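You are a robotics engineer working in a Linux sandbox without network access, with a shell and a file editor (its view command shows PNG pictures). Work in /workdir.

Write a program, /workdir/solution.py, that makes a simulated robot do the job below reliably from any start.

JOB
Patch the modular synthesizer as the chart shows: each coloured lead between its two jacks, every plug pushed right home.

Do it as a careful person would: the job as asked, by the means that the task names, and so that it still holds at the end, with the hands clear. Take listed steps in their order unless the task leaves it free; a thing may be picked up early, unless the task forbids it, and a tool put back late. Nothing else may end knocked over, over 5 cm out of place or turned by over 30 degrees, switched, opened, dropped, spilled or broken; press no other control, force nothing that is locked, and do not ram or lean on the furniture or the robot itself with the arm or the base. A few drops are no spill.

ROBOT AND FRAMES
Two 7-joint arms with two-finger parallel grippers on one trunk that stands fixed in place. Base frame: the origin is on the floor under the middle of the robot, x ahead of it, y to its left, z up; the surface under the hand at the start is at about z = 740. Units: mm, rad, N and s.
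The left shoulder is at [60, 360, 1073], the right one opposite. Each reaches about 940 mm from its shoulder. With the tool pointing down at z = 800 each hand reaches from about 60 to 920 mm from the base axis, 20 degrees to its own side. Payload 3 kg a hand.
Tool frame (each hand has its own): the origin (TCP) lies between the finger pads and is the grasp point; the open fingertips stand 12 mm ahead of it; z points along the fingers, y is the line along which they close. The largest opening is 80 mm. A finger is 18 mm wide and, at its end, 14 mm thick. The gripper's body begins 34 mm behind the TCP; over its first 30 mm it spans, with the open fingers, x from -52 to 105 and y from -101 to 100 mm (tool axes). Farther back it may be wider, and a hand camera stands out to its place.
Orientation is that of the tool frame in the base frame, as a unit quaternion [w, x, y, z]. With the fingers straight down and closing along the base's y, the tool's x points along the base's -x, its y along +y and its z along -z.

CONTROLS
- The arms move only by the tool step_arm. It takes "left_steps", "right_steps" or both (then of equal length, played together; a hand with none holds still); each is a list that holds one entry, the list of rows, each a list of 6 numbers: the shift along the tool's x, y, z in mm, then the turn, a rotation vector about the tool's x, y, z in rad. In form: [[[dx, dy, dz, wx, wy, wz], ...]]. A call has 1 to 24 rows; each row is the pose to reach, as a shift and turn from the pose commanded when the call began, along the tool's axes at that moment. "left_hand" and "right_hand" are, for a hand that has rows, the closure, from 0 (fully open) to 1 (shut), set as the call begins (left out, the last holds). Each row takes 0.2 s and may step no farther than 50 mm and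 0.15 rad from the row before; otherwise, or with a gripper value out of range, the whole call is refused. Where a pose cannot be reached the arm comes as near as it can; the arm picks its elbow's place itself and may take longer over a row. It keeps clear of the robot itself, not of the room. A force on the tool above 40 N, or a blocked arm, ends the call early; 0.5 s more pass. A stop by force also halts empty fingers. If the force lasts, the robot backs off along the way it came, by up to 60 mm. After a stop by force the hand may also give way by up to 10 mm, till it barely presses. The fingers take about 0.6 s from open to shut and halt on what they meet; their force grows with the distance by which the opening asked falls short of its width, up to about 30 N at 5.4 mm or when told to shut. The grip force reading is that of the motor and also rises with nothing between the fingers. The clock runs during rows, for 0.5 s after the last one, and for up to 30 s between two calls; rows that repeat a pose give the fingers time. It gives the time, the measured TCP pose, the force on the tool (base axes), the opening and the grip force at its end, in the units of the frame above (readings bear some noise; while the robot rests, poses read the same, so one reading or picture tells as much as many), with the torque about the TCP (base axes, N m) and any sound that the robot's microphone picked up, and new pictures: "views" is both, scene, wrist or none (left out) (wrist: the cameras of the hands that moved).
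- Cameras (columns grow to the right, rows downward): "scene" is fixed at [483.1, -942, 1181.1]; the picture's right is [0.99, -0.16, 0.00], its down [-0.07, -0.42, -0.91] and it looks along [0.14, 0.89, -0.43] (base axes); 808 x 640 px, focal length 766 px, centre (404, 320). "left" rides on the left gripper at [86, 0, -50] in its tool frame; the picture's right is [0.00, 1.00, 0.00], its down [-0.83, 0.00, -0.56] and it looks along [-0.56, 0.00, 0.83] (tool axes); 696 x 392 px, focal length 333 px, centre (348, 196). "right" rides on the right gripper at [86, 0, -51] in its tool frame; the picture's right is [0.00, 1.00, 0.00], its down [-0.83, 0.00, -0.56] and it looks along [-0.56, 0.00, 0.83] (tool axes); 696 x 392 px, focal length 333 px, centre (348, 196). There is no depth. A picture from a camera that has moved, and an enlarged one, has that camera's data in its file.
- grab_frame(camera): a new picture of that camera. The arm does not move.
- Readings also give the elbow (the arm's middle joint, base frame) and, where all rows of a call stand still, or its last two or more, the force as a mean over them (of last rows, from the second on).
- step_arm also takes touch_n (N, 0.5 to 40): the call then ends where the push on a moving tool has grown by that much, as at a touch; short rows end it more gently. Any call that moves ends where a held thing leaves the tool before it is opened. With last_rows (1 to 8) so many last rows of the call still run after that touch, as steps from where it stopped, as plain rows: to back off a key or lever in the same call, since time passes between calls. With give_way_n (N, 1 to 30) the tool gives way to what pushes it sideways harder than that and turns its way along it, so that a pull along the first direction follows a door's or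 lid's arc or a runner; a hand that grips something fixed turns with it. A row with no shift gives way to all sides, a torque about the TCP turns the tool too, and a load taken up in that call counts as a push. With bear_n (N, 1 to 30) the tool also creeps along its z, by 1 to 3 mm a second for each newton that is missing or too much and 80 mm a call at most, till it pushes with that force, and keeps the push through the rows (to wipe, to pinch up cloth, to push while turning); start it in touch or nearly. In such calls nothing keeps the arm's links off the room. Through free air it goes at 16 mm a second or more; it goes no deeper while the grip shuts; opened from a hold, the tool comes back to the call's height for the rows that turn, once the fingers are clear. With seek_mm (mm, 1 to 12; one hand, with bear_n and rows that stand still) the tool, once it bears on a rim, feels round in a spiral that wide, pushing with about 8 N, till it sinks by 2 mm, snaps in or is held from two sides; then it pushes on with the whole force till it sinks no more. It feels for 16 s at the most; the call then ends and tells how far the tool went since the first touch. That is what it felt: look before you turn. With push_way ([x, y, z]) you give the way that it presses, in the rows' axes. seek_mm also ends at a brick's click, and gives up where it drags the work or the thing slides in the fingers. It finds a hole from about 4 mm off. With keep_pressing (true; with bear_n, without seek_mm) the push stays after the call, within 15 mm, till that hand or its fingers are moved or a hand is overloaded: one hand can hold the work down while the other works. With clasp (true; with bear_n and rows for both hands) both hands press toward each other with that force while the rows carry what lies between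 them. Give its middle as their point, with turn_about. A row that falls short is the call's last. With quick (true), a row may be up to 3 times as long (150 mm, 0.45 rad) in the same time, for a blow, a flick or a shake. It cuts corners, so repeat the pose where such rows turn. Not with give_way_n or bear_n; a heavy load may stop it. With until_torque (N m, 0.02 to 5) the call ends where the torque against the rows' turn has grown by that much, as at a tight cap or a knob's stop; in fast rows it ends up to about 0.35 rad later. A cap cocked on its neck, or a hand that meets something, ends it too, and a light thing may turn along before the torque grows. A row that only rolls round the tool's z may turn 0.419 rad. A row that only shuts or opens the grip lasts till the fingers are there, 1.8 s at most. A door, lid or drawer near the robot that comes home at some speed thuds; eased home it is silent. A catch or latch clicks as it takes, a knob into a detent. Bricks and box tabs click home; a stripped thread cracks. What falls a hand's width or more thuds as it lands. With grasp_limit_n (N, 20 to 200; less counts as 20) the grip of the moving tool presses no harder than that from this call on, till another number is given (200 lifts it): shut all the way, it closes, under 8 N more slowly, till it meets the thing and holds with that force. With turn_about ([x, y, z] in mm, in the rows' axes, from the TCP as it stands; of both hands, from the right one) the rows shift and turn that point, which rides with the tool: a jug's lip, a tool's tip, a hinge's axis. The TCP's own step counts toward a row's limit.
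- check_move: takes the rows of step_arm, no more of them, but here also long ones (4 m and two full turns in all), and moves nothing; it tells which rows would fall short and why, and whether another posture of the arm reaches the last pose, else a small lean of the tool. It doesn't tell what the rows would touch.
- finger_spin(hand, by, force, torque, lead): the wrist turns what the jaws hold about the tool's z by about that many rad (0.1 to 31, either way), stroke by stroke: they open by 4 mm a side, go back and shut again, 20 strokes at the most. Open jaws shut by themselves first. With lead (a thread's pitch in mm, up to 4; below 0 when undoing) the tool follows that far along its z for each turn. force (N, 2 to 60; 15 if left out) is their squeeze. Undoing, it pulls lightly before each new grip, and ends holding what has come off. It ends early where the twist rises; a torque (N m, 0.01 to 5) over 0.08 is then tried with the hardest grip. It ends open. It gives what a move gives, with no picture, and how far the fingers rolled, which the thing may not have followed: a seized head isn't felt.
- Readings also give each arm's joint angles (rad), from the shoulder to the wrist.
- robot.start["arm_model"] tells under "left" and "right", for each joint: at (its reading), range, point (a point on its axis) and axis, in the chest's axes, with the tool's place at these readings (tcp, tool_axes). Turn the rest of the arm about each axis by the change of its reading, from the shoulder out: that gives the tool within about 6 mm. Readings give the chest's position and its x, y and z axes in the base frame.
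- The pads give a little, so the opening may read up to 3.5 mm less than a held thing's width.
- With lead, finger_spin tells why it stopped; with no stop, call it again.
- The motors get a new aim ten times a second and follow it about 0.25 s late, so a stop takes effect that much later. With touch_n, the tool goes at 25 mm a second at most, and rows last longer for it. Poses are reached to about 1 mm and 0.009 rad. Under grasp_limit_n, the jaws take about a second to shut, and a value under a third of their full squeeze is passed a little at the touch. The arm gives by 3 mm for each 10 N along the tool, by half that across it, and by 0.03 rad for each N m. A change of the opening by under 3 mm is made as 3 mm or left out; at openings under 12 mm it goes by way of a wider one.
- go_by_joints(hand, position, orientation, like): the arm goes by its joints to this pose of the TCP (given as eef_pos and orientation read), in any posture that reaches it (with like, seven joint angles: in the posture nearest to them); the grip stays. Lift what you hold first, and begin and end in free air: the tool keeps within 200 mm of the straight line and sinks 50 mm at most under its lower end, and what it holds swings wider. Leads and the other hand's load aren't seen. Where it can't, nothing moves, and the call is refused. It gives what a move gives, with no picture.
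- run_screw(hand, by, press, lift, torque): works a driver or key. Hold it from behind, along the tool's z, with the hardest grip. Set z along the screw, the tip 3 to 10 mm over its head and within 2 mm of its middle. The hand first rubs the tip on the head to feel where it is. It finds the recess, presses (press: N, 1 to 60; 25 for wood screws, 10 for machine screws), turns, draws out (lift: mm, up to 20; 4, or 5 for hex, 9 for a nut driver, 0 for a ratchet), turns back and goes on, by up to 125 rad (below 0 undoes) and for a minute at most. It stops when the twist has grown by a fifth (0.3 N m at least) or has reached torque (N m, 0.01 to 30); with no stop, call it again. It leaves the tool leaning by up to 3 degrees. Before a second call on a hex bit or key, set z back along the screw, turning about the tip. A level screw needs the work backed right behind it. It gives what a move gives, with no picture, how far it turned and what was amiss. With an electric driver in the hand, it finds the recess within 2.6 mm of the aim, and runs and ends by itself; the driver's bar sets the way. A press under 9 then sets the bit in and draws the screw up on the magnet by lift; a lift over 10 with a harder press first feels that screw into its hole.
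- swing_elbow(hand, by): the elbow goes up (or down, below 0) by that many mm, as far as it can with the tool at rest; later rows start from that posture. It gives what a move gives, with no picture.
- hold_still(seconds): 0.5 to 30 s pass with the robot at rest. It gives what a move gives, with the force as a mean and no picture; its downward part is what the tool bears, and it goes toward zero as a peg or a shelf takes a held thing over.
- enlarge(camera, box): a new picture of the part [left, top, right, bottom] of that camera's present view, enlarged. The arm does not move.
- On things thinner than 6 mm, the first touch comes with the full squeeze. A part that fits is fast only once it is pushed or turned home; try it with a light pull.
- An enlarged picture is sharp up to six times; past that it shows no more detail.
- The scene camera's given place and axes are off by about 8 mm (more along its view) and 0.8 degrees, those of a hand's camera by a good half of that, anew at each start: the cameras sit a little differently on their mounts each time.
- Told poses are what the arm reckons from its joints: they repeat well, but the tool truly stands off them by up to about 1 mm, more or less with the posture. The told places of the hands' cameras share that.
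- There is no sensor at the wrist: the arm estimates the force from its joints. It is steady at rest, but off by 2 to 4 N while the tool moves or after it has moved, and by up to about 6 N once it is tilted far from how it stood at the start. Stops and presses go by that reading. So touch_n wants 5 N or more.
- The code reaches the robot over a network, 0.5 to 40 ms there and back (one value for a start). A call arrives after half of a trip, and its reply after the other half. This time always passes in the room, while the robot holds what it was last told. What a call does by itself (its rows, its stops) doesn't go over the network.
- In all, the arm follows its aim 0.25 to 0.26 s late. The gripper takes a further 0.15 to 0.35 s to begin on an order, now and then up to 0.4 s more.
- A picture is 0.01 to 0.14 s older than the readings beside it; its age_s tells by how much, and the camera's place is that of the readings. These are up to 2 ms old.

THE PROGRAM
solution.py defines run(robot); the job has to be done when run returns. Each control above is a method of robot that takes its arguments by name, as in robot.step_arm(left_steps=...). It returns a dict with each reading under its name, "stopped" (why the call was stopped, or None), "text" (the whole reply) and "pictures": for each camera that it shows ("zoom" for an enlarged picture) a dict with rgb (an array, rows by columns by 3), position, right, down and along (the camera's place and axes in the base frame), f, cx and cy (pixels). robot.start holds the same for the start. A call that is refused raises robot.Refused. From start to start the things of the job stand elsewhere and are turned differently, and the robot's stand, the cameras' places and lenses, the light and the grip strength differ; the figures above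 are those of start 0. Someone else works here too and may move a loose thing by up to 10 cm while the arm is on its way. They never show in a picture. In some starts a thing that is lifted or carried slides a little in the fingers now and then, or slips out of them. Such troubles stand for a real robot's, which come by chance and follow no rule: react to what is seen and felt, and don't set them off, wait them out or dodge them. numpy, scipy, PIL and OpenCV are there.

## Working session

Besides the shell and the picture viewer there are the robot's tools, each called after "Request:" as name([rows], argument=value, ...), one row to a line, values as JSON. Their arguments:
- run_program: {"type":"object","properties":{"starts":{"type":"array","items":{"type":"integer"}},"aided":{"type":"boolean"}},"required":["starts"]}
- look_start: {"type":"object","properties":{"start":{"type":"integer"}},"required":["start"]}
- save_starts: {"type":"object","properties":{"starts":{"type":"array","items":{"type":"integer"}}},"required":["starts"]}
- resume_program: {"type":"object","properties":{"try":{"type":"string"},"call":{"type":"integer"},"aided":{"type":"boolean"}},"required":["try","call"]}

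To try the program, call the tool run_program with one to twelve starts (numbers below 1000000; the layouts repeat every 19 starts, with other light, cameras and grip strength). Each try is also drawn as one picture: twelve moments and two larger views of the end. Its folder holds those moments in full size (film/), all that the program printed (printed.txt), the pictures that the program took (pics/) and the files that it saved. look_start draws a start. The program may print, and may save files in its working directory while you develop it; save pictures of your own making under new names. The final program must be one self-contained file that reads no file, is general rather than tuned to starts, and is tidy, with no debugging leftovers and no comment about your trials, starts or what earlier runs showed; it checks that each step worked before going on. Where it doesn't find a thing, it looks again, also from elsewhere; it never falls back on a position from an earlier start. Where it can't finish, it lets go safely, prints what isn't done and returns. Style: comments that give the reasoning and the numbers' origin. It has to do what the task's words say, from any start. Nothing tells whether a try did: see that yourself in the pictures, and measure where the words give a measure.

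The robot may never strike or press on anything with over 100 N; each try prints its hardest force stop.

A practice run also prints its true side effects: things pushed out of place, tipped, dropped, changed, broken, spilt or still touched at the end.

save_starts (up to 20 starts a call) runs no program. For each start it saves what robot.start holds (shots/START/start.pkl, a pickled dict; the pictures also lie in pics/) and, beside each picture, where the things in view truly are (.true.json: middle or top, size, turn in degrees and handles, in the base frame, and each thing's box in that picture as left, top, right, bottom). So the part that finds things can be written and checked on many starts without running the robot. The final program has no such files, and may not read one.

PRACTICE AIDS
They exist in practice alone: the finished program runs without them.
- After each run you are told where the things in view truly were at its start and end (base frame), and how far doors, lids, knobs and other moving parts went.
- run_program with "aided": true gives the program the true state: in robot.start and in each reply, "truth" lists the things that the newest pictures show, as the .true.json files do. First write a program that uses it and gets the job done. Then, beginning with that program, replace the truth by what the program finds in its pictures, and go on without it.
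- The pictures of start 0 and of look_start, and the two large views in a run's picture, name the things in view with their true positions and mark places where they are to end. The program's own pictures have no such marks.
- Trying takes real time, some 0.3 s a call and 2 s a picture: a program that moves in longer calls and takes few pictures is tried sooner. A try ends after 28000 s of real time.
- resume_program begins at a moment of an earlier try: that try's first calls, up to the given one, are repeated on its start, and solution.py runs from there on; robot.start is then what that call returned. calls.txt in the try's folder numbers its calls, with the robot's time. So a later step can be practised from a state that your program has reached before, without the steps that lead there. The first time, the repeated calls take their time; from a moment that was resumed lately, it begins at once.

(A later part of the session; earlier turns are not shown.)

View /workdir/dev/m0.png

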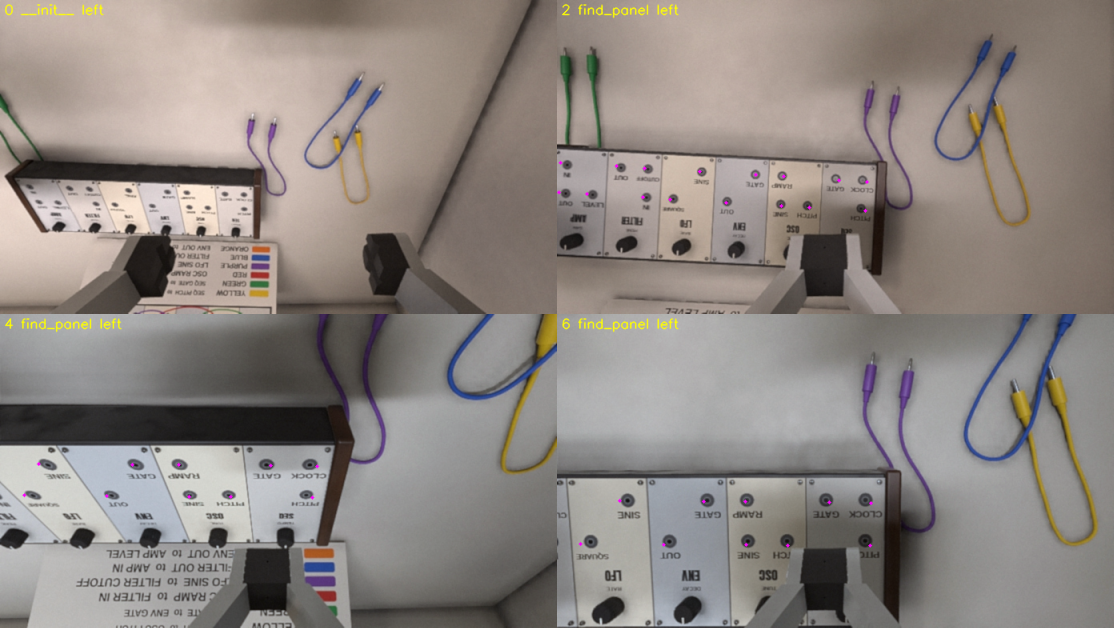

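```bash
cd /workdir; ls; ls dev; wc -l src/*.py; cat dev/build.sh; cat dev/x2.py; cat dev/dbg.py
```

```text
__pycache__
dev
pics
runs
shots
solution.py
src
start0
_all.py
a.png
b.png
ba0.py
build.sh
cal008.pkl
col.py
dbg.py
e1.py
e2.py
e3.py
e4.py
e5.py
ed.py
ed1.py
ed2.py
f.sh
k1.py
k2.py
k3.py
k4.py
kin.py
lib0.py
m0.png
m1.png
m2.png
m3.png
m4.png
mont.py
rng.py
sum.py
t1.py
t10.py
t11.py
t12.py
t2.py
t3.py
t4.py
t5.py
t6.py
t7.py
t8.py
t9.py
tl.py
x1.py
x2.py
x3.py
x4.py
   82 src/a_head.py
   91 src/b_view.py
  165 src/c_panel.py
   67 src/d_chart.py
  182 src/e_plug.py
  231 src/f_hands.py
  102 src/g_scene.py
  671 src/h_job.py
 1591 total
#!/bin/bash
# build.sh [extra files]: solution.py = src + extras
cd /workdir; cat src/[a-z]_*.py > solution.py
for f in "$@"; do cat dev/$f.py >> solution.py; done
python3 -m py_compile solution.py && wc -l solution.py
for _n in ("insert",): _after(_n)
MAX_ROUNDS = 20


# ============================================================================ development only
import pickle, time, traceback
np.set_printoptions(precision=1, suppress=True, linewidth=250, legacy="1.25")
_count = itertools.count()
_view, _call, _run = Arms.view, Arms.call, run
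_log = open("log.txt", "w")
def log(*a): print(*a, file=_log, flush=True)
def _dbg_view(self, hand, picture):
    v = _view(self, hand, picture)
    v.n = next(_count)
    p = dict(picture); p["rgb"] = cv2.imencode(".jpg", np.asarray(p["rgb"]), [cv2.IMWRITE_JPEG_QUALITY, 98, cv2.IMWRITE_JPEG_SAMPLING_FACTOR, cv2.IMWRITE_JPEG_SAMPLING_FACTOR_444])[1]
    who = [f.name for f in traceback.extract_stack()[:-1] if f.name not in ("look", "enlarge", "<listcomp>", "look_from")][-1]
    job = globals().get("_job")
    pickle.dump(dict(picture=p, hand=hand, tool=v.tool, mount=self.mount[hand], gain=self.gain[hand], solids=v.solids,
                     panel=job and job.panel and (job.panel.origin, job.panel.yaw), colour=job and job.colour,
                     truth=self.state.get("truth"), who=who, call=getattr(self, "calls", 0)), open(f"v{v.n:03d}.pkl", "wb"))
    log(f"    v{v.n:03d} {hand} {who} f={v.f:.0f}")
    return v
def _dbg_call(self, control, **kw):
    self.calls = getattr(self, "calls", 0) + 1
    r = _call(self, control, **kw)
    if control not in ("grab_frame", "enlarge"):
        who = [f.name for f in traceback.extract_stack()[:-1] if f.name not in ("go", "move", "step", "grip")][-1]
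        opts = {k: (round(v, 2) if isinstance(v, float) else v) for k, v in kw.items() if not k.endswith("_steps") and k not in ("push_way", "like", "position", "orientation")}
        heard = [l for l in r["text"].split("\n") if l.startswith("heard") or "since the first touch" in l]
        for h in HANDS:
            if h + "_steps" in kw or kw.get("hand") == h:
                log(f"    c{self.calls} t={r['time_s']} {who} {h[0].upper()} p={np.array(r[h+'_eef_pos'])} F={np.array(r[h+'_wrist_force'])} op={r[h+'_opening']}"
                    f" q={np.array(r[h+'_joint angles'])} ey={r[h+'_elbow'][1]:.0f} {opts or ''} {heard or ''} {(r['stopped'] or '')[:130]}")
    return r
Arms.view, Arms.call = _dbg_view, _dbg_call
def snap(tag=""):
    p = _job.arms.call("grab_frame", camera="scene")["pictures"]["scene"]
    cv2.imwrite(f"s{_job.arms.calls:04d}_{tag}.jpg", np.asarray(p["rgb"])[..., ::-1])
def _after(name):
    f = getattr(Job, name)
    def g(self, *a, **k):
        r = f(self, *a, **k); snap(name); return r
    g.__name__ = name; setattr(Job, name, g)
_advance = Job.advance
class _Stop(BaseException): pass
def _dbg_advance(self, colours):
    self.rounds = getattr(self, "rounds", 0) + 1
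    if self.rounds > MAX_ROUNDS: raise _Stop()
    pickle.dump(dict(panel=(self.panel.origin, self.panel.yaw), plan=self.plan, wall=self.arms.wall, chart=self.chart, seated=self.seated, tries=self.tries, mount=self.arms.mount, gain=self.arms.gain),
                open(f"state{self.arms.calls:04d}.pkl", "wb"))
    log(f"== round {self.rounds} after call {self.arms.calls}, real {time.time() - _t0:.0f} s, cpu {time.process_time():.0f} s, seated {sorted(self.seated)}")
    return _advance(self, colours)
Job.advance = _dbg_advance
_init = Job.__init__
def _dbg_init(self, robot):
    global _job
    _init(self, robot); _job = self
Job.__init__ = _dbg_init
MAX_ROUNDS = 99
def run(robot):
    global _t0
    _t0 = time.time()
    try:
        _run(robot)
    except _Stop:
        pass
    except BaseException:
        log(traceback.format_exc()); print("CRASH", traceback.format_exc()[-300:])
    log("END seated", sorted(_job.seated), f"real {time.time() - _t0:.0f} s")
    print("seated", len(_job.seated))
```

```bash
cd /workdir; cat src/a_head.py src/b_view.py src/c_panel.py
```

```text
"""Patch the modular synthesizer as its chart shows.

A plug lies on the table but has to go in upright, between neighbours 34 mm away, and only a hand
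that holds it from behind has room for that. So one hand (the giver) picks the plug up by its front
end and holds it out, and the other (the inserter) takes it along its axis and pushes it home.

Lengths are in mm, forces in N and angles in degrees; places are in the base frame unless said.
"""
import itertools

import cv2
import numpy as np
from scipy.optimize import least_squares
from scipy.spatial import cKDTree
from scipy.spatial.transform import Rotation

# The synthesizer, from the middle of its front row of jacks: x to its back, y to its left.
# The jacks stand on a 34 mm grid in two rows 36 mm apart, each in a dark ring.
JACKS = {
    "SEQ CLOCK": (0, 187), "SEQ GATE": (0, 153), "SEQ PITCH": (36, 187),
    "OSC PITCH": (36, 119), "OSC SINE": (36, 85), "OSC RAMP": (0, 85),
    "ENV GATE": (0, 51), "ENV OUT": (36, 17), "LFO SINE": (0, -17), "LFO SQUARE": (36, -51),
    "FILTER IN": (36, -85), "FILTER CUTOFF": (0, -85), "FILTER OUT": (0, -119),
    "AMP LEVEL": (36, -153), "AMP OUT": (36, -187), "AMP IN": (0, -187),
}
JACK_XY = np.array(list(JACKS.values()), float)
RING_RADIUS = 6.2
CASE_X, CASE_Y, CASE_HEIGHT, KNOBS_X = (-24.0, 112.0), 218.0, 52.0, 95.0
TABLE_Z = 740.0  # from the task; the panel's measured height refines it

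# A plug, measured back from the front face of its body: pin ahead, then body, sleeve and cord.
PIN, BODY, SLEEVE = 14.0, 26.0, 10.0
BODY_RADIUS, CORD_RADIUS, CORD_LENGTH = 5.45, 2.0, 296.0
HUES = {"red": 0, "orange": 24, "yellow": 47, "green": 138, "blue": 222, "purple": 270}

UP = np.array([0.0, 0.0, 1.0])
DOWN = np.diag([-1.0, 1.0, -1.0])  # fingers down, camera toward the robot


class Trouble(Exception):
    """A step did not work; the caller looks again and tries anew."""


# ---------------------------------------------------------------------------- geometry

def unit(v):
    v = np.asarray(v, float)
    return v / np.maximum(np.linalg.norm(v, axis=-1, keepdims=True), 1e-9)


def turn(axis, degrees):
    return Rotation.from_euler(axis, degrees, degrees=True).as_matrix()


def from_rotvec(vector):
    return Rotation.from_rotvec(vector).as_matrix()


def to_rotvec(matrix):
    return Rotation.from_matrix(matrix).as_rotvec()


def heading(v):
    return np.degrees(np.arctan2(v[1], v[0]))


def level(degrees):
    """The level unit vector with this heading."""
    return turn("z", degrees)[:, 0]


def wrap(degrees):
    return (degrees + 180.0) % 360.0 - 180.0


def at_height(point, z):
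    return np.array([point[0], point[1], z], float)


def upright(yaw, lean=0.0):
    """Fingers down, turned by yaw; a lean of 34 makes the hand's camera look straight down."""
    return turn("z", yaw) @ turn("y", lean) @ DOWN


# ---------------------------------------------------------------------------- pictures

class View:
    """A picture of a hand's camera, with the camera's place corrected by its mounting error."""

    def __init__(self, picture, hand, tool, mount, gain, solids=()):
        self.rgb = np.asarray(picture["rgb"]).astype(np.float32) / np.float32(gain)
        self.f = picture["f"]
        self.centre = np.array([picture["cx"], picture["cy"]]) - 0.5  # in array indices
        self.told_place = np.array(picture["position"], float)
        self.told_axes = np.array([picture[k] for k in ("right", "down", "along")], float).T
        self.hand, self.tool, self.solids = hand, tool, solids
        self.remount(mount)
        self._colours = None

    def remount(self, mount):
        """mount: the camera's shift (mm) and turn (rad) from its told place, in tool axes."""
        axes = self.tool[1]
        self.place = self.told_place + axes @ mount[:3]
        self.axes = from_rotvec(axes @ mount[3:]) @ self.told_axes

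    def project(self, points):
        local = (np.asarray(points, float) - self.place) @ self.axes
        return self.centre + self.f * local[..., :2] / np.maximum(local[..., 2:], 1.0)

    def ray(self, pixels):
        local = (np.asarray(pixels, float) - self.centre) / self.f
        return np.concatenate([local, np.ones_like(local[..., :1])], -1) @ self.axes.T

    def on_plane(self, pixels, z):
        ray = self.ray(pixels)
        return self.place + ray * (z - self.place[2]) / np.minimum(ray[..., 2:], -1e-3)

    def inside(self, points, margin=0):
        pixels = self.project(points)
        return np.all((pixels >= margin) & (pixels < np.array(self.rgb.shape[1::-1]) - margin), -1)

    def shows(self, points):
        """Which points are in the picture and not behind one of the solids (the hands)."""
        shown = self.inside(points, 3)
        for place, axes, low, high in self.solids:
            eye = (self.place - place) @ axes
            way = (points - place) @ axes - eye
            way = np.where(np.abs(way) < 1e-6, 1e-6, way)
            near, far = np.sort([(low - eye) / way, (high - eye) / way], axis=0)
            shown &= np.maximum(near.max(-1), 0.1) > np.minimum(far.min(-1), 1.0)
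        return shown

    def sample(self, image, points, outside=0.0):
        """The values of an image of this view at the points' pixels."""
        pixels = np.clip(self.project(points), -9, 9999).astype(np.float32)
        rows = pixels if pixels.ndim == 3 else pixels.reshape(-1, 1, 2)
        values = cv2.remap(image, rows, None, cv2.INTER_LINEAR, borderValue=float(outside))
        return values.reshape(pixels.shape[:-1])

    def brightness(self):
        return np.log(self.rgb.mean(2) + 8.0)

    def mask(self, colour=None):
        """1 where the picture shows this lead colour (any of them if None), else 0."""
        if self._colours is None:
            rgb = cv2.GaussianBlur(self.rgb, (0, 0), 0.6)
            hue = cv2.cvtColor(rgb, cv2.COLOR_RGB2HSV)[..., 0]
            off = np.abs(wrap(hue[..., None] - np.float32(list(HUES.values()))))
            # Leads are 0.5 to 0.85 saturated; half of that marks their edge. The 12 keeps the
            # grain of dark parts from passing as colour.
            strength = np.ptp(rgb, axis=2) / (rgb.max(2) + 12.0)
            needed = np.float32([0.42, 0.45, 0.42, 0.27, 0.33, 0.25])[off.argmin(2)]
            self._colours = np.where((strength > needed) & (off.min(2) < 25), off.argmin(2), -1)
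        if colour is None:
            return np.float32(self._colours >= 0)
        return np.float32(self._colours == list(HUES).index(colour))


def white_balance(rgb):
    """Table and panel fill most of a picture from above, and they are nearly grey."""
    pixels = np.asarray(rgb, float).reshape(-1, 3)
    pixels = pixels[pixels.mean(1) >= np.median(pixels.mean(1))]
    return np.median(pixels / np.maximum(pixels.mean(1, keepdims=True), 1.0), axis=0)


def grid(x_range, y_range, z, step=1.0):
    x, y = np.meshgrid(np.arange(*x_range, step), np.arange(*y_range, step), indexing="ij")
    return np.stack([x, y, np.full_like(x, z, float)], -1)


def circle(count):
    angles = np.arange(count) * 2 * np.pi / count
    return np.stack([np.cos(angles), np.sin(angles), np.zeros(count)], -1)


# ---------------------------------------------------------------------------- the panel

class Panel:
    """Where the synthesizer stands: the middle of its front row of jacks, and its yaw."""

    def __init__(self, origin, yaw):
        self.origin, self.yaw = np.array(origin, float), float(yaw)
        self.axes = turn("z", yaw)
        self.z = self.origin[2]
        self.table = self.z - CASE_HEIGHT
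        self.jacks = self.origin + JACK_XY @ self.axes[:, :2].T

    def local(self, points):
        return (np.asarray(points, float) - self.origin) @ self.axes

    def distance(self, points):
        """How far points are from the case, seen from above; below 0 inside it."""
        local = self.local(points)
        x = np.maximum(CASE_X[0] - local[..., 0], local[..., 0] - CASE_X[1])
        y = np.abs(local[..., 1]) - CASE_Y
        return np.hypot(np.maximum(x, 0), np.maximum(y, 0)) + np.minimum(np.maximum(x, y), 0)

    def floor(self, point):
        """The height of the top under a point."""
        return self.z if point[2] > self.z and self.distance(point) < 0 else self.table

    def in_work_area(self, points):
        """Which points are over the table, but not behind the case, where the chart stands."""
        local = self.local(points)
        behind = (local[..., 0] > CASE_X[1] + 20) & (np.abs(local[..., 1]) < CASE_Y + 20)
        return ~behind & (np.abs(points[..., 0] - 600) < 400) & (np.abs(points[..., 1]) < 570)


def find_rings(view, z, x_range, y_range):
    """The places on the plane z that are dark in a ring and brighter all round it."""
    points = grid(x_range, y_range, z)
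    plan = cv2.GaussianBlur(view.sample(view.brightness(), points), (0, 0), 0.7)

    def shifted(offset):
        move = np.float32([[1, 0, -offset[1]], [0, 1, -offset[0]]])
        return cv2.warpAffine(plan, move, plan.shape[::-1])

    steps = [shifted(way * (RING_RADIUS + 1.8)) - shifted(way * (RING_RADIUS - 1.6))
             for way in circle(10)]
    score = np.sort(steps, axis=0)[2] * view.inside(points, 8)  # a label may spoil two ways
    return points[(score > 0.07) & (score >= cv2.dilate(score, np.ones((13, 13))))]


def fit_ring(view, guess, share=0.7):
    """The middle of the ring near guess, from at least that share of its outer edge, or None."""
    ways, radii = circle(48), np.arange(3.6, 9.0, 0.1)
    brightness, coloured = view.brightness(), view.mask()
    middle = np.array(guess, float)
    for _ in range(3):
        points = middle + ways[:, None] * radii[:, None]
        rise = cv2.GaussianBlur(view.sample(brightness, points), (15, 1), 2.5)
        rise = rise[:, 8:] - rise[:, :-8]
        edge = radii[4:-4][rise.argmax(1)]
        seen = (rise.max(1) > 0.08) & (view.sample(coloured, points, 1).max(1) < 0.5)
        if seen.mean() < share:
            return None
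        edges = (middle + ways * edge[:, None])[seen, :2]
        fit = least_squares(
            lambda c: np.append(np.linalg.norm(edges - c[:2], axis=1) - c[2], c[2] - RING_RADIUS),
            [*middle[:2], RING_RADIUS], loss="cauchy", f_scale=0.2)
        middle[:2] = fit.x[:2]
    round_enough = (np.abs(fit.fun[:-1]) < 0.45).sum() >= share * len(ways)
    return middle if round_enough and abs(fit.x[2] - RING_RADIUS) < 0.7 else None


def match_panel(rings, z):
    """The panel whose jacks lie on most of the rings, or None if too few do."""
    needed = 11  # shifted along itself, the pattern matches 9 jacks at the most
    if len(rings) < needed:
        return None
    tree, best = cKDTree(rings[:, :2]), (0.0, None)
    for yaw in np.arange(-60.0, 60.0, 0.75):
        pattern = JACK_XY @ turn("z", yaw)[:2, :2].T
        origins = (rings[:, None, :2] - pattern).reshape(-1, 2)
        misses = tree.query(origins[:, None] + pattern, distance_upper_bound=9.0)[0]
        scores = np.maximum(1 - (misses / 9.0) ** 2, 0).sum(1)
        if scores.max() > best[0]:
            best = (scores.max(), Panel([*origins[scores.argmax()], z], yaw))
    matched = (tree.query(best[1].jacks[:, :2])[0] < 9.0).sum()
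    return best[1] if matched >= needed else None


def sight_jacks(view, panel):
    """The jacks that a view shows near their expected places, as (indices, pixels)."""
    low, high = panel.jacks.min(0) - 30, panel.jacks.max(0) + 30
    rings = find_rings(view, panel.z, (low[0], high[0]), (low[1], high[1]))
    misses, indices = cKDTree(panel.jacks).query(rings)
    fits = [(i, fit_ring(view, ring)) for ring, miss, i in zip(rings, misses, indices) if miss < 14]
    fits = [(i, view.project(ring)) for i, ring in fits if ring is not None]
    return [i for i, _ in fits], np.array([pixel for _, pixel in fits])


def calibrate(views, panel):
    """Fit the panel's place and both cameras' mounting errors to the rings in all the views.

    Each view may also stand off by the arm's own error. The task gives the sizes: about 4 mm and
    0.5 degrees for a mount, under 1 mm for an arm. Returns the panel, the mounts and the misfit.
    """
    sights = [(view, *sight_jacks(view, panel)) for view in views]
    sights = [sight for sight in sights if len(sight[1]) >= 3]
    mount_size = np.repeat([4.0, np.radians(0.5)], 3)
    arm_size = np.repeat([0.4, np.radians(0.05)], 3)

    def unpack(x):
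        mounts = dict(zip(("left", "right"), x[4:16].reshape(2, 6) * mount_size))
        return Panel(panel.origin + x[:3], panel.yaw + x[3]), mounts

    def misses(x):
        fitted, mounts = unpack(x)
        result = []
        for (view, index, pixels), own in zip(sights, x[16:].reshape(-1, 6)):
            view.remount(mounts[view.hand] + own * arm_size)
            result.append((view.project(fitted.jacks[index]) - pixels).ravel() * 333 / view.f)
        return np.concatenate(result)

    x = np.zeros(16 + 6 * len(sights))
    for scale in (20.0, 0.5):  # first in plain squares, then deaf to a misread ring
        x = least_squares(lambda x: np.append(np.arcsinh(misses(x) / scale) * scale / 0.15, x[4:]),
                          x).x
    misfit = np.median(np.abs(misses(x)))
    fitted, mounts = unpack(x)
    for view in views:
        view.remount(mounts[view.hand])
    return fitted, mounts, misfit


def panel_plan(views, panel, margin=0):
    """The fine detail of the panel's plane in its own axes, at 2 mm a pixel, less leads and hands."""
    points = grid((CASE_X[0] - margin, CASE_X[1] + margin), (-CASE_Y - margin, CASE_Y + margin), 0, 2.0)
    points = panel.origin + points @ panel.axes.T
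    total, count = 0.0, 0.0
    for view in views:
        plan = view.sample(cv2.GaussianBlur(view.brightness(), (0, 0), 1.0), points)
        shown = view.shows(points) & (view.sample(view.mask(), points) < 0.1)
        shown = cv2.erode(np.float32(shown), np.ones((5, 5)))
        total += np.clip(plan - cv2.GaussianBlur(plan, (0, 0), 2.0), -0.15, 0.15) * shown
        count += shown
    return total / np.maximum(count, 1)


def track_panel(views, panel, known):
    """Where the panel is now, found by sliding its known plan over the views.

    It may have gone 130 mm and turned 30 degrees, a little more than anyone is said to move a thing.
    """
    reach, rim = 65, 30  # pixels; the rim gives the plan room to turn
    seen, known = panel_plan(views, panel, 2 * (reach + rim)), np.pad(known, rim)
    pivot = (rim + CASE_Y / 2, rim - CASE_X[0] / 2)
    yaws = np.arange(-60, 61) / 2
    turned = [cv2.warpAffine(known, cv2.getRotationMatrix2D(pivot, yaw, 1), known.shape[::-1])
              for yaw in yaws]
    scores = np.array([cv2.matchTemplate(seen, plan, cv2.TM_CCORR) for plan in turned]) / (known ** 2).sum()
    # A score is the share of the plan that is seen again; chance alone gives a few hundredths.
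    unmoved = scores[59:62, reach - 1:reach + 2, reach - 1:reach + 2].max()
    if scores.max() < max(0.08, 1.4 * unmoved):
        return panel
    yaw, *shift = np.unravel_index(scores.argmax(), scores.shape)
    return Panel(panel.origin + panel.axes[:, :2] @ np.subtract(shift, reach) * 2, panel.yaw + yaws[yaw])
```

```bash
cd /workdir; cat src/d_chart.py src/e_plug.py src/f_hands.py
```

```text
# ---------------------------------------------------------------------------- the chart

def find_dots(views):
    """The round coloured spots in views from one place, as (leftward, upward) slopes of their
    rays and their colours."""
    ahead = views[0].axes[:, 2]
    left = unit(np.cross(UP, ahead))
    frame = np.stack([left, np.cross(ahead, left), ahead], 1)
    dots, colours = [], []
    for view in views:
        mask = np.uint8(view.mask())
        depth = cv2.GaussianBlur(cv2.distanceTransform(mask, cv2.DIST_L2, 5), (0, 0), 1.0)
        peaks = (depth > 2.8) & (depth < 20) & (depth >= cv2.dilate(depth, np.ones((9, 9))))
        for row, column in np.argwhere(peaks):
            rays = view.ray([column, row] + circle(24)[:, :2] * (2 * depth[row, column] + 2))
            if view.sample(view.mask(), view.place + 100 * rays, 1).mean() > 0.45:
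                continue  # a bar or a patch, not a dot with a thin line at it
            ray = view.ray([column, row]) @ frame
            dot = ray[:2] / ray[2]
            if all(np.linalg.norm(dot - other) > 0.008 for other in dots):
                core = np.s_[row - 2:row + 3, column - 2:column + 3]
                dots.append(dot)
                colours.append(max(HUES, key=lambda colour: view.mask(colour)[core].sum()))
    return np.array(dots), colours


def read_chart(views):
    """The chart's diagram is a drawing of the panel with a coloured dot on each jack in use.

    Three neighbouring dots taken for three neighbouring jacks give a trial map from the picture to
    the panel, which is then grown into a homography. Returns {colour: (jack, jack)}, or None.
    """
    dots, colours = find_dots(views)
    if len(dots) < 6:
        return None
    jack_tree = cKDTree(JACK_XY)
    jack_triples = JACK_XY[[(i, *pair) for i, near in enumerate(jack_tree.query(JACK_XY, 7)[1])
                            for pair in itertools.permutations(near[1:], 2)]]
    dots_h = np.column_stack([dots, np.ones(len(dots))])
    trials = []
    for i, near in enumerate(cKDTree(dots).query(dots, 4)[1]):
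        for pair in itertools.combinations(near[1:], 2):
            maps = np.linalg.pinv(dots_h[[i, *pair]]) @ jack_triples
            # The pattern is the same upside down: up has to be the back row and left the left.
            maps = maps[(maps[:, 1, 0] > 500 / 3) & (maps[:, 0, 1] > 500 / 3)
                        & (np.linalg.det(maps[:, :2]) < 0)]
            placed = dots_h @ maps
            trials += zip((jack_tree.query(placed)[0] < 10).sum(1), placed)
    best = {}
    for _, placed in sorted(trials, key=lambda trial: -trial[0])[:60]:
        for tolerance in (10, 12, 10, 8, 4):
            misses, jacks = jack_tree.query(placed)
            near = misses < tolerance
            homography = None
            if near.sum() >= 6:
                homography = cv2.findHomography(dots[near], JACK_XY[jacks[near]])[0]
            if homography is None:
                break
            placed = cv2.perspectiveTransform(dots[None], homography)[0]
        else:
            found = {int(jacks[i]): colours[i] for i in np.flatnonzero(near)}
            best = max(best, found, key=len)
    chart = {colour: tuple(jack for jack in sorted(best) if best[jack] == colour)
             for colour in HUES if colour in best.values()}
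    return chart if len(best) >= 6 and all(len(pair) == 2 for pair in chart.values()) else None


# ---------------------------------------------------------------------------- plugs

class Plug:
    """A plug's pose: the middle of its body's front face and the way its pin points."""

    def __init__(self, front, way, match=1.0):
        self.front, self.way, self.match = np.array(front, float), unit(way), match

    @property
    def tip(self):
        return self.front + PIN * self.way

    @property
    def middle(self):
        return self.front - BODY / 2 * self.way

    def seen_from(self, tool):
        return Plug((self.front - tool[0]) @ tool[1], self.way @ tool[1], self.match)

    def carried_by(self, tool):
        return Plug(tool[0] + tool[1] @ self.front, tool[1] @ self.way, self.match)


def outline(eye, plug):
    """Points on a plug's coloured outline as seen from eye, and their outward normals.

    The pin is bare metal and hardly shows against table or panel, so it is left out.
    """
    sight = unit(plug.middle - eye)
    side = unit(np.cross(plug.way, sight))
    ahead = unit(plug.way - (plug.way @ sight) * sight)
    rim = np.cross(plug.way, side)
    rim *= np.sign(rim @ ahead + 1e-9)
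    slant = abs(plug.way @ sight)
    rings = [(back, BODY_RADIUS) for back in np.arange(1.5, BODY - 1, 1.5)]
    hidden = 1.5 + 4.0 * slant / np.sqrt(1.001 - slant ** 2)  # of the sleeve, by the body's edge
    rings += [(BODY + back, 3.7 - 0.13 * back) for back in np.arange(hidden, SLEEVE - 0.9, 1.5)]
    points = [plug.front - back * plug.way + sign * radius * side
              for back, radius in rings for sign in (-1, 1)]
    normals = [sign * side for _ in rings for sign in (-1, 1)]
    for share in (0.1, 0.3, 0.45, 0.55, 0.65, 0.75, 0.82):
        rest = np.sqrt(1 - share ** 2)
        for sign in (-1, 1):
            spoke = BODY_RADIUS * (sign * share * side + rest * rim)
            normal = unit(sign * share * slant * side + rest * ahead)
            if share > 0.4 or plug.way @ sight > 0:  # else the pin is in front of the rim
                points.append(plug.front + spoke)
                normals.append(normal)
            if share > 0.7:  # the shoulder, beside the sleeve
                points.append(plug.front - BODY * plug.way - spoke)
                normals.append(-normal)
    return np.array(points), np.array(normals)


def find_edges(view, colour, points, normals, reach):
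    """How far along each normal (mm) the colour ends, nearest to the point; NaN if it doesn't."""
    pixel = np.linalg.norm(points[0] - view.place) / view.f
    step = pixel / 2
    offsets = np.arange(-np.ceil(reach / step) - 8, np.ceil(reach / step) + 9) * step
    lines = points[:, None] + normals[:, None] * offsets[:, None]
    inside = cv2.blur(view.sample(view.mask(colour), lines), (5, 1))
    ends = (inside[:, :-1] >= 0.5) & (inside[:, 1:] < 0.5) & (np.abs(offsets[1:]) <= reach + pixel)
    end = np.where(ends, np.abs(offsets[1:]), np.inf).argmin(1)
    # The mask's border moves with blur and shade; the steepest change beside it does not.
    channels = [view.sample(np.ascontiguousarray(view.rgb[..., k]), lines) for k in range(3)]
    change = cv2.GaussianBlur(np.linalg.norm(np.diff(channels, axis=2), axis=0), (7, 1), 1.5)
    beside = np.abs(np.arange(change.shape[1]) - end[:, None]) <= 3
    weight = np.where(beside, change, 0) ** 4 + beside * 1e-9
    found = weight @ (offsets[1:] - step / 2) / weight.sum(1)
    return np.where(ends.any(1), found, np.nan)


def fit_plug(views, colour, guess, doubts, reach=4.0):
    """Fit a plug to its outline in the views, starting from guess.

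    doubts(plug) gives what else is known about it, as errors in standard deviations. The result's
    match is the share of the outline in sight that lies on an edge of the colour.
    """
    across = np.linalg.svd(guess.way[None])[2][1:]

    def posed(x):
        return Plug(guess.front + x[:3], guess.way + x[3:5] / 20 @ across)

    x, match = np.zeros(5), 0.0
    for reach in (reach, reach, reach / 2, reach / 2, 1.0, 0.7):
        plug, edges, in_sight = posed(x), [], 0
        for view in views:
            points, normals = outline(view.place, plug)
            shown = view.shows(points + normals)
            in_sight += shown.sum()
            offsets = find_edges(view, colour, points, normals, reach)
            used = shown & np.isfinite(offsets)
            arms = points[used] - plug.front
            edges.append((arms, normals[used], offsets[used]))
        arms, normals, offsets = (np.concatenate(part) for part in zip(*edges))
        if len(offsets) < 8:
            return Plug(guess.front, guess.way, 0.0)

        def misses(x):
            moved = posed(x)
            swing = np.cross(plug.way, moved.way)
            shifts = moved.front - plug.front + np.cross(swing, arms)
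            return (shifts * normals).sum(1) - offsets

        scale = max(reach / 3, 0.2)
        x = least_squares(lambda x: np.append(np.arctan(misses(x) / scale) * scale / 0.3,
                                              doubts(posed(x))), x).x
        match = (np.abs(misses(x)) < 0.6).sum() / max(in_sight, 1)
    return Plug(posed(x).front, posed(x).way, match)


def lying_at(z):
    """What is known of a plug that lies on a top at z: it may have one end on a cord."""
    return lambda plug: [(plug.front[2] - z - BODY_RADIUS) / 1.5, plug.way[2] / 0.06]


def fit_standing(view, colour, jack):
    """The plug that stands in the jack at this place; only its height is open."""
    def doubts(plug):
        return [*(plug.front - jack) / [0.3, 0.3, 20.0], *plug.way[:2] / 0.03]

    return max((fit_plug([view], colour, Plug(jack + proud * UP, -UP), doubts, 3.0)
                for proud in (0, 4, 8)), key=lambda plug: plug.match)


def find_plugs(view, colour, z):
    """The plugs of this colour that lie on a top at z, the best match first."""
    corners = view.on_plane([[0, 0], [695, 0], [0, 391], [695, 391]], z)
    low, high = np.clip([corners.min(0), corners.max(0)], [200, -620, z], [1000, 620, z])
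    if min(high[:2] - low[:2]) < 30:
        return []
    points = grid((low[0], high[0]), (low[1], high[1]), z + BODY_RADIUS)
    mask = view.mask(colour)
    thick = cv2.blur(view.sample(mask, points), (7, 7))
    count, labels = cv2.connectedComponents(np.uint8(thick > 0.85))
    plugs = []
    for label in range(1, count):
        blob = points[labels == label]
        if not 8 < len(blob) < 900:
            continue
        shifts = grid((-9, 10), (-9, 10), 0, 1.5).reshape(-1, 1, 3)
        best = (0.0, None)
        for angle in range(0, 360, 8):
            plug = Plug(blob.mean(0) + BODY / 2 * level(angle), level(angle))
            edge, normals = outline(view.place, plug)
            cord = plug.front - np.arange(BODY, BODY + SLEEVE + 6, 2.0)[:, None] * plug.way
            step = (view.sample(mask, edge - 1.8 * normals + shifts)
                    * (1 - view.sample(mask, edge + 1.8 * normals + shifts))).mean(1)
            scores = step * (0.4 + 0.6 * view.sample(mask, cord + shifts).mean(1))
            if scores.max() > best[0]:
                best = (scores.max(), Plug(plug.front + shifts[scores.argmax(), 0], plug.way))
        if best[0] > 0.55:
            plug = fit_plug([view], colour, best[1], lying_at(z), 2.0)
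            plugs.append(Plug(plug.front, plug.way, best[0]))
    return sorted(plugs, key=lambda plug: -plug.match)


def locate_plug(views, colour, expected, floor):
    """The plug that is about where expected, from two views side by side; None if there is none.

    Mostly it lies flat on the floor, but a curled cord can tip it or hold it up in the air.
    """
    def anyhow(plug):
        return [(plug.front[2] - floor - BODY_RADIUS) / 20, plug.way[2] / 0.5]

    best = (0.45, None)
    for height, view in itertools.product((0, 12, 24, 36, 48), views):
        for guess in find_plugs(view, colour, floor + height):
            off = np.linalg.norm((guess.front - expected.front)[:2])
            if off > 20 + height or guess.way @ expected.way < 0.5:
                continue
            fits = [(0.0, fit_plug(views, colour, guess, lying_at(floor), 2.0))] if height == 0 else []
            fits += [(0.1, fit_plug(views, colour, Plug(guess.front, guess.way + slope * UP), anyhow))
                     for slope in (0, -0.35, 0.35, -0.8)]
            for handicap, plug in fits:
                if plug.front[2] > floor:
                    best = max(best, (plug.match - handicap - off / 200, plug), key=lambda fit: fit[0])
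        if best[0] > 0.7:
            break
    return best[1]


# ---------------------------------------------------------------------------- the arms

HANDS = ("left", "right")
OTHER = {"left": "right", "right": "left"}
SIDE = {"left": 1.0, "right": -1.0}
FINGERTIP = 12.0  # ahead of the TCP
HOME_FORCE = 18.0  # takes a plug that has snapped in to its stop; it slides in the pads at about 23


def hand_boxes(opening):
    """The gripper as boxes (low, high) in tool axes: fingers, their cranks, body, box, camera."""
    gap = opening / 2
    boxes = [((-9, gap, -12), (9, gap + 14, 12)), ((-11, gap + 4, -36), (11, gap + 28, -8))]
    boxes += [((low[0], -high[1], low[2]), (high[0], -low[1], high[2])) for low, high in boxes]
    boxes += [((-24, -101, -46), (24, 101, -34)), ((-33, -103, -110), (33, 103, -46)),
              ((-52, -22, -110), (-30, 22, -48)), ((68, -17, -70), (106, 17, -34))]
    return np.array(boxes, float)


UNDERSIDE = np.vstack([np.linspace((x, low[1], high[2]), (x, high[1], high[2]), 25)
                       for low, high in hand_boxes(40) for x in np.linspace(low[0], high[0], 5)])


class Chain:
    """One arm's joints, from the robot's model of it."""

    def __init__(self, start, hand):
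        model = start["arm_model"][hand]
        self.home, self.limits = np.array(model["at"]), np.transpose(model["range"])
        self.points = np.vstack([model["point"], model["tcp"]]) + start["chest position"]
        self.hinges, self.axes = unit(model["axis"]), np.transpose(model["tool_axes"])

    def tool(self, angles):
        place, turned = self.points[0], np.eye(3)
        turns = from_rotvec(self.hinges * (angles - self.home)[:, None])
        for own, link in zip(turns, np.diff(self.points, axis=0)):
            turned = turned @ own
            place = place + turned @ link
        return place, turned @ self.axes

    def elbow_up(self, place, axes):
        """Joint angles for a pose with the upper arm hardly rolled, which keeps the elbow up and in."""
        def misses(angles):
            tool = self.tool(angles)
            return [*(tool[0] - place), *300 * to_rotvec(tool[1] @ axes.T), 20 * (angles[2] - 0.25)]

        return least_squares(misses, self.home, bounds=self.limits).x


class Arms:
    """The robot's controls in terms of poses in the base frame."""

    def __init__(self, robot):
        self.robot, self.state, self.heard = robot, dict(robot.start), []
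        self.wall = np.inf  # the y of the wall on the left, once it has been seen
        self.strain = {}  # for a hand that presses, how far its aim lies beyond where it stands
        self.mount = {hand: np.zeros(6) for hand in HANDS}
        self.gain = {hand: np.ones(3) for hand in HANDS}
        self.lens = {hand: self.view(hand, robot.start["pictures"][hand]) for hand in HANDS}
        self.chain = {hand: Chain(robot.start, hand) for hand in HANDS}
        self.shoulder = {hand: self.chain[hand].points[0] for hand in HANDS}

    def call(self, control, **arguments):
        reply = getattr(self.robot, control)(**arguments)
        self.state.update(reply)
        self.heard += [line for line in reply["text"].splitlines() if line.startswith("heard")]
        return reply

    def count(self, sound):
        """How often this sound has been heard so far."""
        return sum(sound in line for line in self.heard)

    def pose(self, hand):
        w, x, y, z = self.state[hand + "_orientation"]
        place = np.array(self.state[hand + "_eef_pos"], float)
        return place, Rotation.from_quat([x, y, z, w]).as_matrix()

    def force(self, hand):
        return np.array(self.state[hand + "_wrist_force"], float)

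    def opening(self, hand):
        return self.state[hand + "_opening"]

    def view(self, hand, picture):
        solids = [(*self.pose(other), low - 1, high + 1) for other in HANDS
                  for low, high in hand_boxes(self.opening(other))[:7 if other == hand else 8]]
        return View(picture, hand, self.pose(hand), self.mount[hand], self.gain[hand], solids)

    def look(self, hand, at=None, width=None):
        """A picture of the hand's camera; with at, an enlarged one about width mm wide there."""
        if at is None:
            return self.view(hand, self.call("grab_frame", camera=hand)["pictures"][hand])
        lens = self.lens[hand]
        lens.remount(self.mount[hand])
        place, axes = self.pose(hand)
        point = lens.tool[0] + lens.tool[1] @ ((at - place) @ axes)
        depth = max((point - lens.place) @ lens.axes[:, 2], 1.0)
        return self.enlarge(hand, lens.project(point), width * lens.f / depth)

    def enlarge(self, hand, pixel, width):
        size = np.array(self.lens[hand].rgb.shape[1::-1])
        half = size * np.clip(width / size[0], 1 / 6, 0.95) / 2
        middle = np.clip(pixel, half, size - half)
        box = [int(round(side)) for side in (*(middle - half), *(middle + half))]
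        return self.view(hand, self.call("enlarge", camera=hand, box=box)["pictures"]["zoom"])

    def attitude(self, hand, place, axes):
        """An orientation as a tilt from straight down and a twist that the last joint can follow.

        That joint turns 164 degrees either way from where the camera points 45 degrees outward of
        the shoulder, so the twist is counted from there. Also returns how far off that it is.
        """
        sine = np.cross(-UP, axes[:, 2])
        tilt = unit(sine) * np.arctan2(np.linalg.norm(sine), -axes[2, 2])
        twist = heading(-(from_rotvec(tilt).T @ axes)[:, 0])
        middle = heading(place - 207 * axes[:, 2] - self.shoulder[hand]) - 45 * SIDE[hand]
        return tilt, middle + wrap(twist - middle), abs(wrap(twist - middle))

    def spare_reach(self, hand, place, axes):
        """How many mm the pose lies inside the hand's reach; below 0 if it can't be taken.

        From the arm's model: the wrist is 207 mm behind the TCP and 88 mm off the tool's axis, and
        the elbow lets it be 215 to 719 mm from the shoulder.
        """
        to_flange = place - 207 * axes[:, 2] - self.shoulder[hand]
        outward = unit(to_flange - (to_flange @ axes[:, 2]) * axes[:, 2])
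        span = np.linalg.norm(to_flange - 88 * outward)
        return min(712 - span, span - 250, 3 * (156 - self.attitude(hand, place, axes)[2]))

    def within_reach(self, hand, place, axes=None):
        """The place, drawn in toward the shoulder as far as the hand needs; axes None keeps them."""
        place, axes = np.array(place, float), self.pose(hand)[1] if axes is None else axes
        while np.linalg.norm(place - 207 * axes[:, 2] - self.shoulder[hand]) > 760:
            place += 10 * unit(self.shoulder[hand] - place)
        return place

    def move(self, goals, speed=200.0, opening=None, **options):
        """Take hands along straight lines to goals, {hand: (place, axes)}; axes None keeps them.

        Returns whether the move was ended by the touch that the options asked for.
        """
        paths, rows = {}, 1.0
        self.relax(*goals)
        for hand, (place, axes) in goals.items():
            start, start_axes = self.pose(hand)
            tilt, twist, _ = self.attitude(hand, start, start_axes)
            end = self.attitude(hand, place, start_axes if axes is None else axes)
            shift, swing, spin = place - start, end[0] - tilt, end[1] - twist
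            if axes is None or abs(wrap(spin)) < 8:
                spin = wrap(spin)
            paths[hand] = (start, shift, tilt, swing, twist, spin)
            rows = max(rows, np.linalg.norm(shift) / (0.2 * speed),
                       np.hypot(np.linalg.norm(swing), np.radians(spin)) / 0.125)
        calls = int(np.ceil(rows / 21))
        count = int(np.ceil(rows / calls))
        # Easing in and out keeps a hanging lead from swinging, and the last picture sharp.
        shares = np.cumsum([0.3, 0.7] + [1.0] * (count - 2) + [0.7, 0.3] if count > 1 else [1.0])
        for part in range(calls):
            steps = {}
            for hand, (start, shift, tilt, swing, twist, spin) in paths.items():
                place, axes = self.pose(hand)
                steps[hand] = [
                    [*(start + s * shift - place) @ axes,
                     *to_rotvec(axes.T @ from_rotvec(tilt + s * swing) @ upright(twist + s * spin))]
                    for s in (part + shares / shares[-1]) / calls]
            if self.step(steps, opening, **options):
                return True
            # The forearm touches the wall with the elbow 90 mm from it. Up is also in.
            if "left" in goals and self.state["left_elbow"][1] > max(self.wall - 150, 400):
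                self.call("swing_elbow", hand="left", by=150)
        for hand, (place, _) in goals.items():
            if np.linalg.norm(self.pose(hand)[0] - place) > 15:
                raise Trouble(f"the {hand} hand fell short of its goal")
        return False

    def step(self, steps, opening=None, **options):
        for hand, rows in steps.items():
            options[hand + "_steps"] = [np.array(rows, float).tolist()]
            if opening is not None:
                options[hand + "_hand"] = float(1 - opening / 80)
        stopped = self.call("step_arm", **options)["stopped"]
        if stopped and "as much as was asked" not in stopped:
            raise Trouble(stopped)
        return bool(stopped)

    def go(self, hand, place, axes=None, **options):
        return self.move({hand: (np.array(place, float), axes)}, **options)

    def unwind(self, hand, place, axes):
        """Go to a pose with the elbow up. A straight move that tilts the hand swings it to the wall."""
        self.relax(hand)
        x, y, z, w = Rotation.from_matrix(axes).as_quat()
        try:
            stopped = self.call("go_by_joints", hand=hand, position=list(place), orientation=[w, x, y, z],
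                                like=list(self.chain[hand].elbow_up(place, axes)))["stopped"]
        except self.robot.Refused:
            stopped = self.go(hand, place, axes, speed=150)
        if stopped:
            raise Trouble(stopped)

    def grip(self, hand, opening):
        self.relax(hand)
        self.step({hand: [np.zeros(6)] * 2}, opening)
        return self.opening(hand)

    def press(self, hand, force, travel, unloaded):
        """Push straight down till the force has grown by that much from its unloaded reading.

        The push ends early if the hand sinks by more than travel, and stays till the hand is next
        moved. The arm gives about 1 mm to 2 N, but aslant, and the side force that comes of it
        would jam a plug; so each step also goes a little with the side force.
        """
        start, axes = self.pose(hand)
        aim, snaps = start.copy(), self.count("snap")
        for _ in range(25):
            load = self.force(hand) - unloaded
            missing = (force if self.count("snap") == snaps else HOME_FORCE) - load[2]
            if missing < 0 or start[2] - self.pose(hand)[0][2] > travel:
                break
            shift = np.append(0.2 * load[:2], -np.clip((14 - load[2]) / 3, 1.5, 3.5))
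            self.strain.pop(hand, None)  # a stop by force takes the strain away
            self.step({hand: [[*shift @ axes, 0, 0, 0]] * 2})
            aim += shift
            self.strain[hand] = aim - self.pose(hand)[0]

    def relax(self, *hands):
        for hand in set(hands) & set(self.strain):
            back = -self.strain.pop(hand) @ self.pose(hand)[1]
            self.step({hand: [[*share * back, 0, 0, 0] for share in (0.5, 1.0)]})
```

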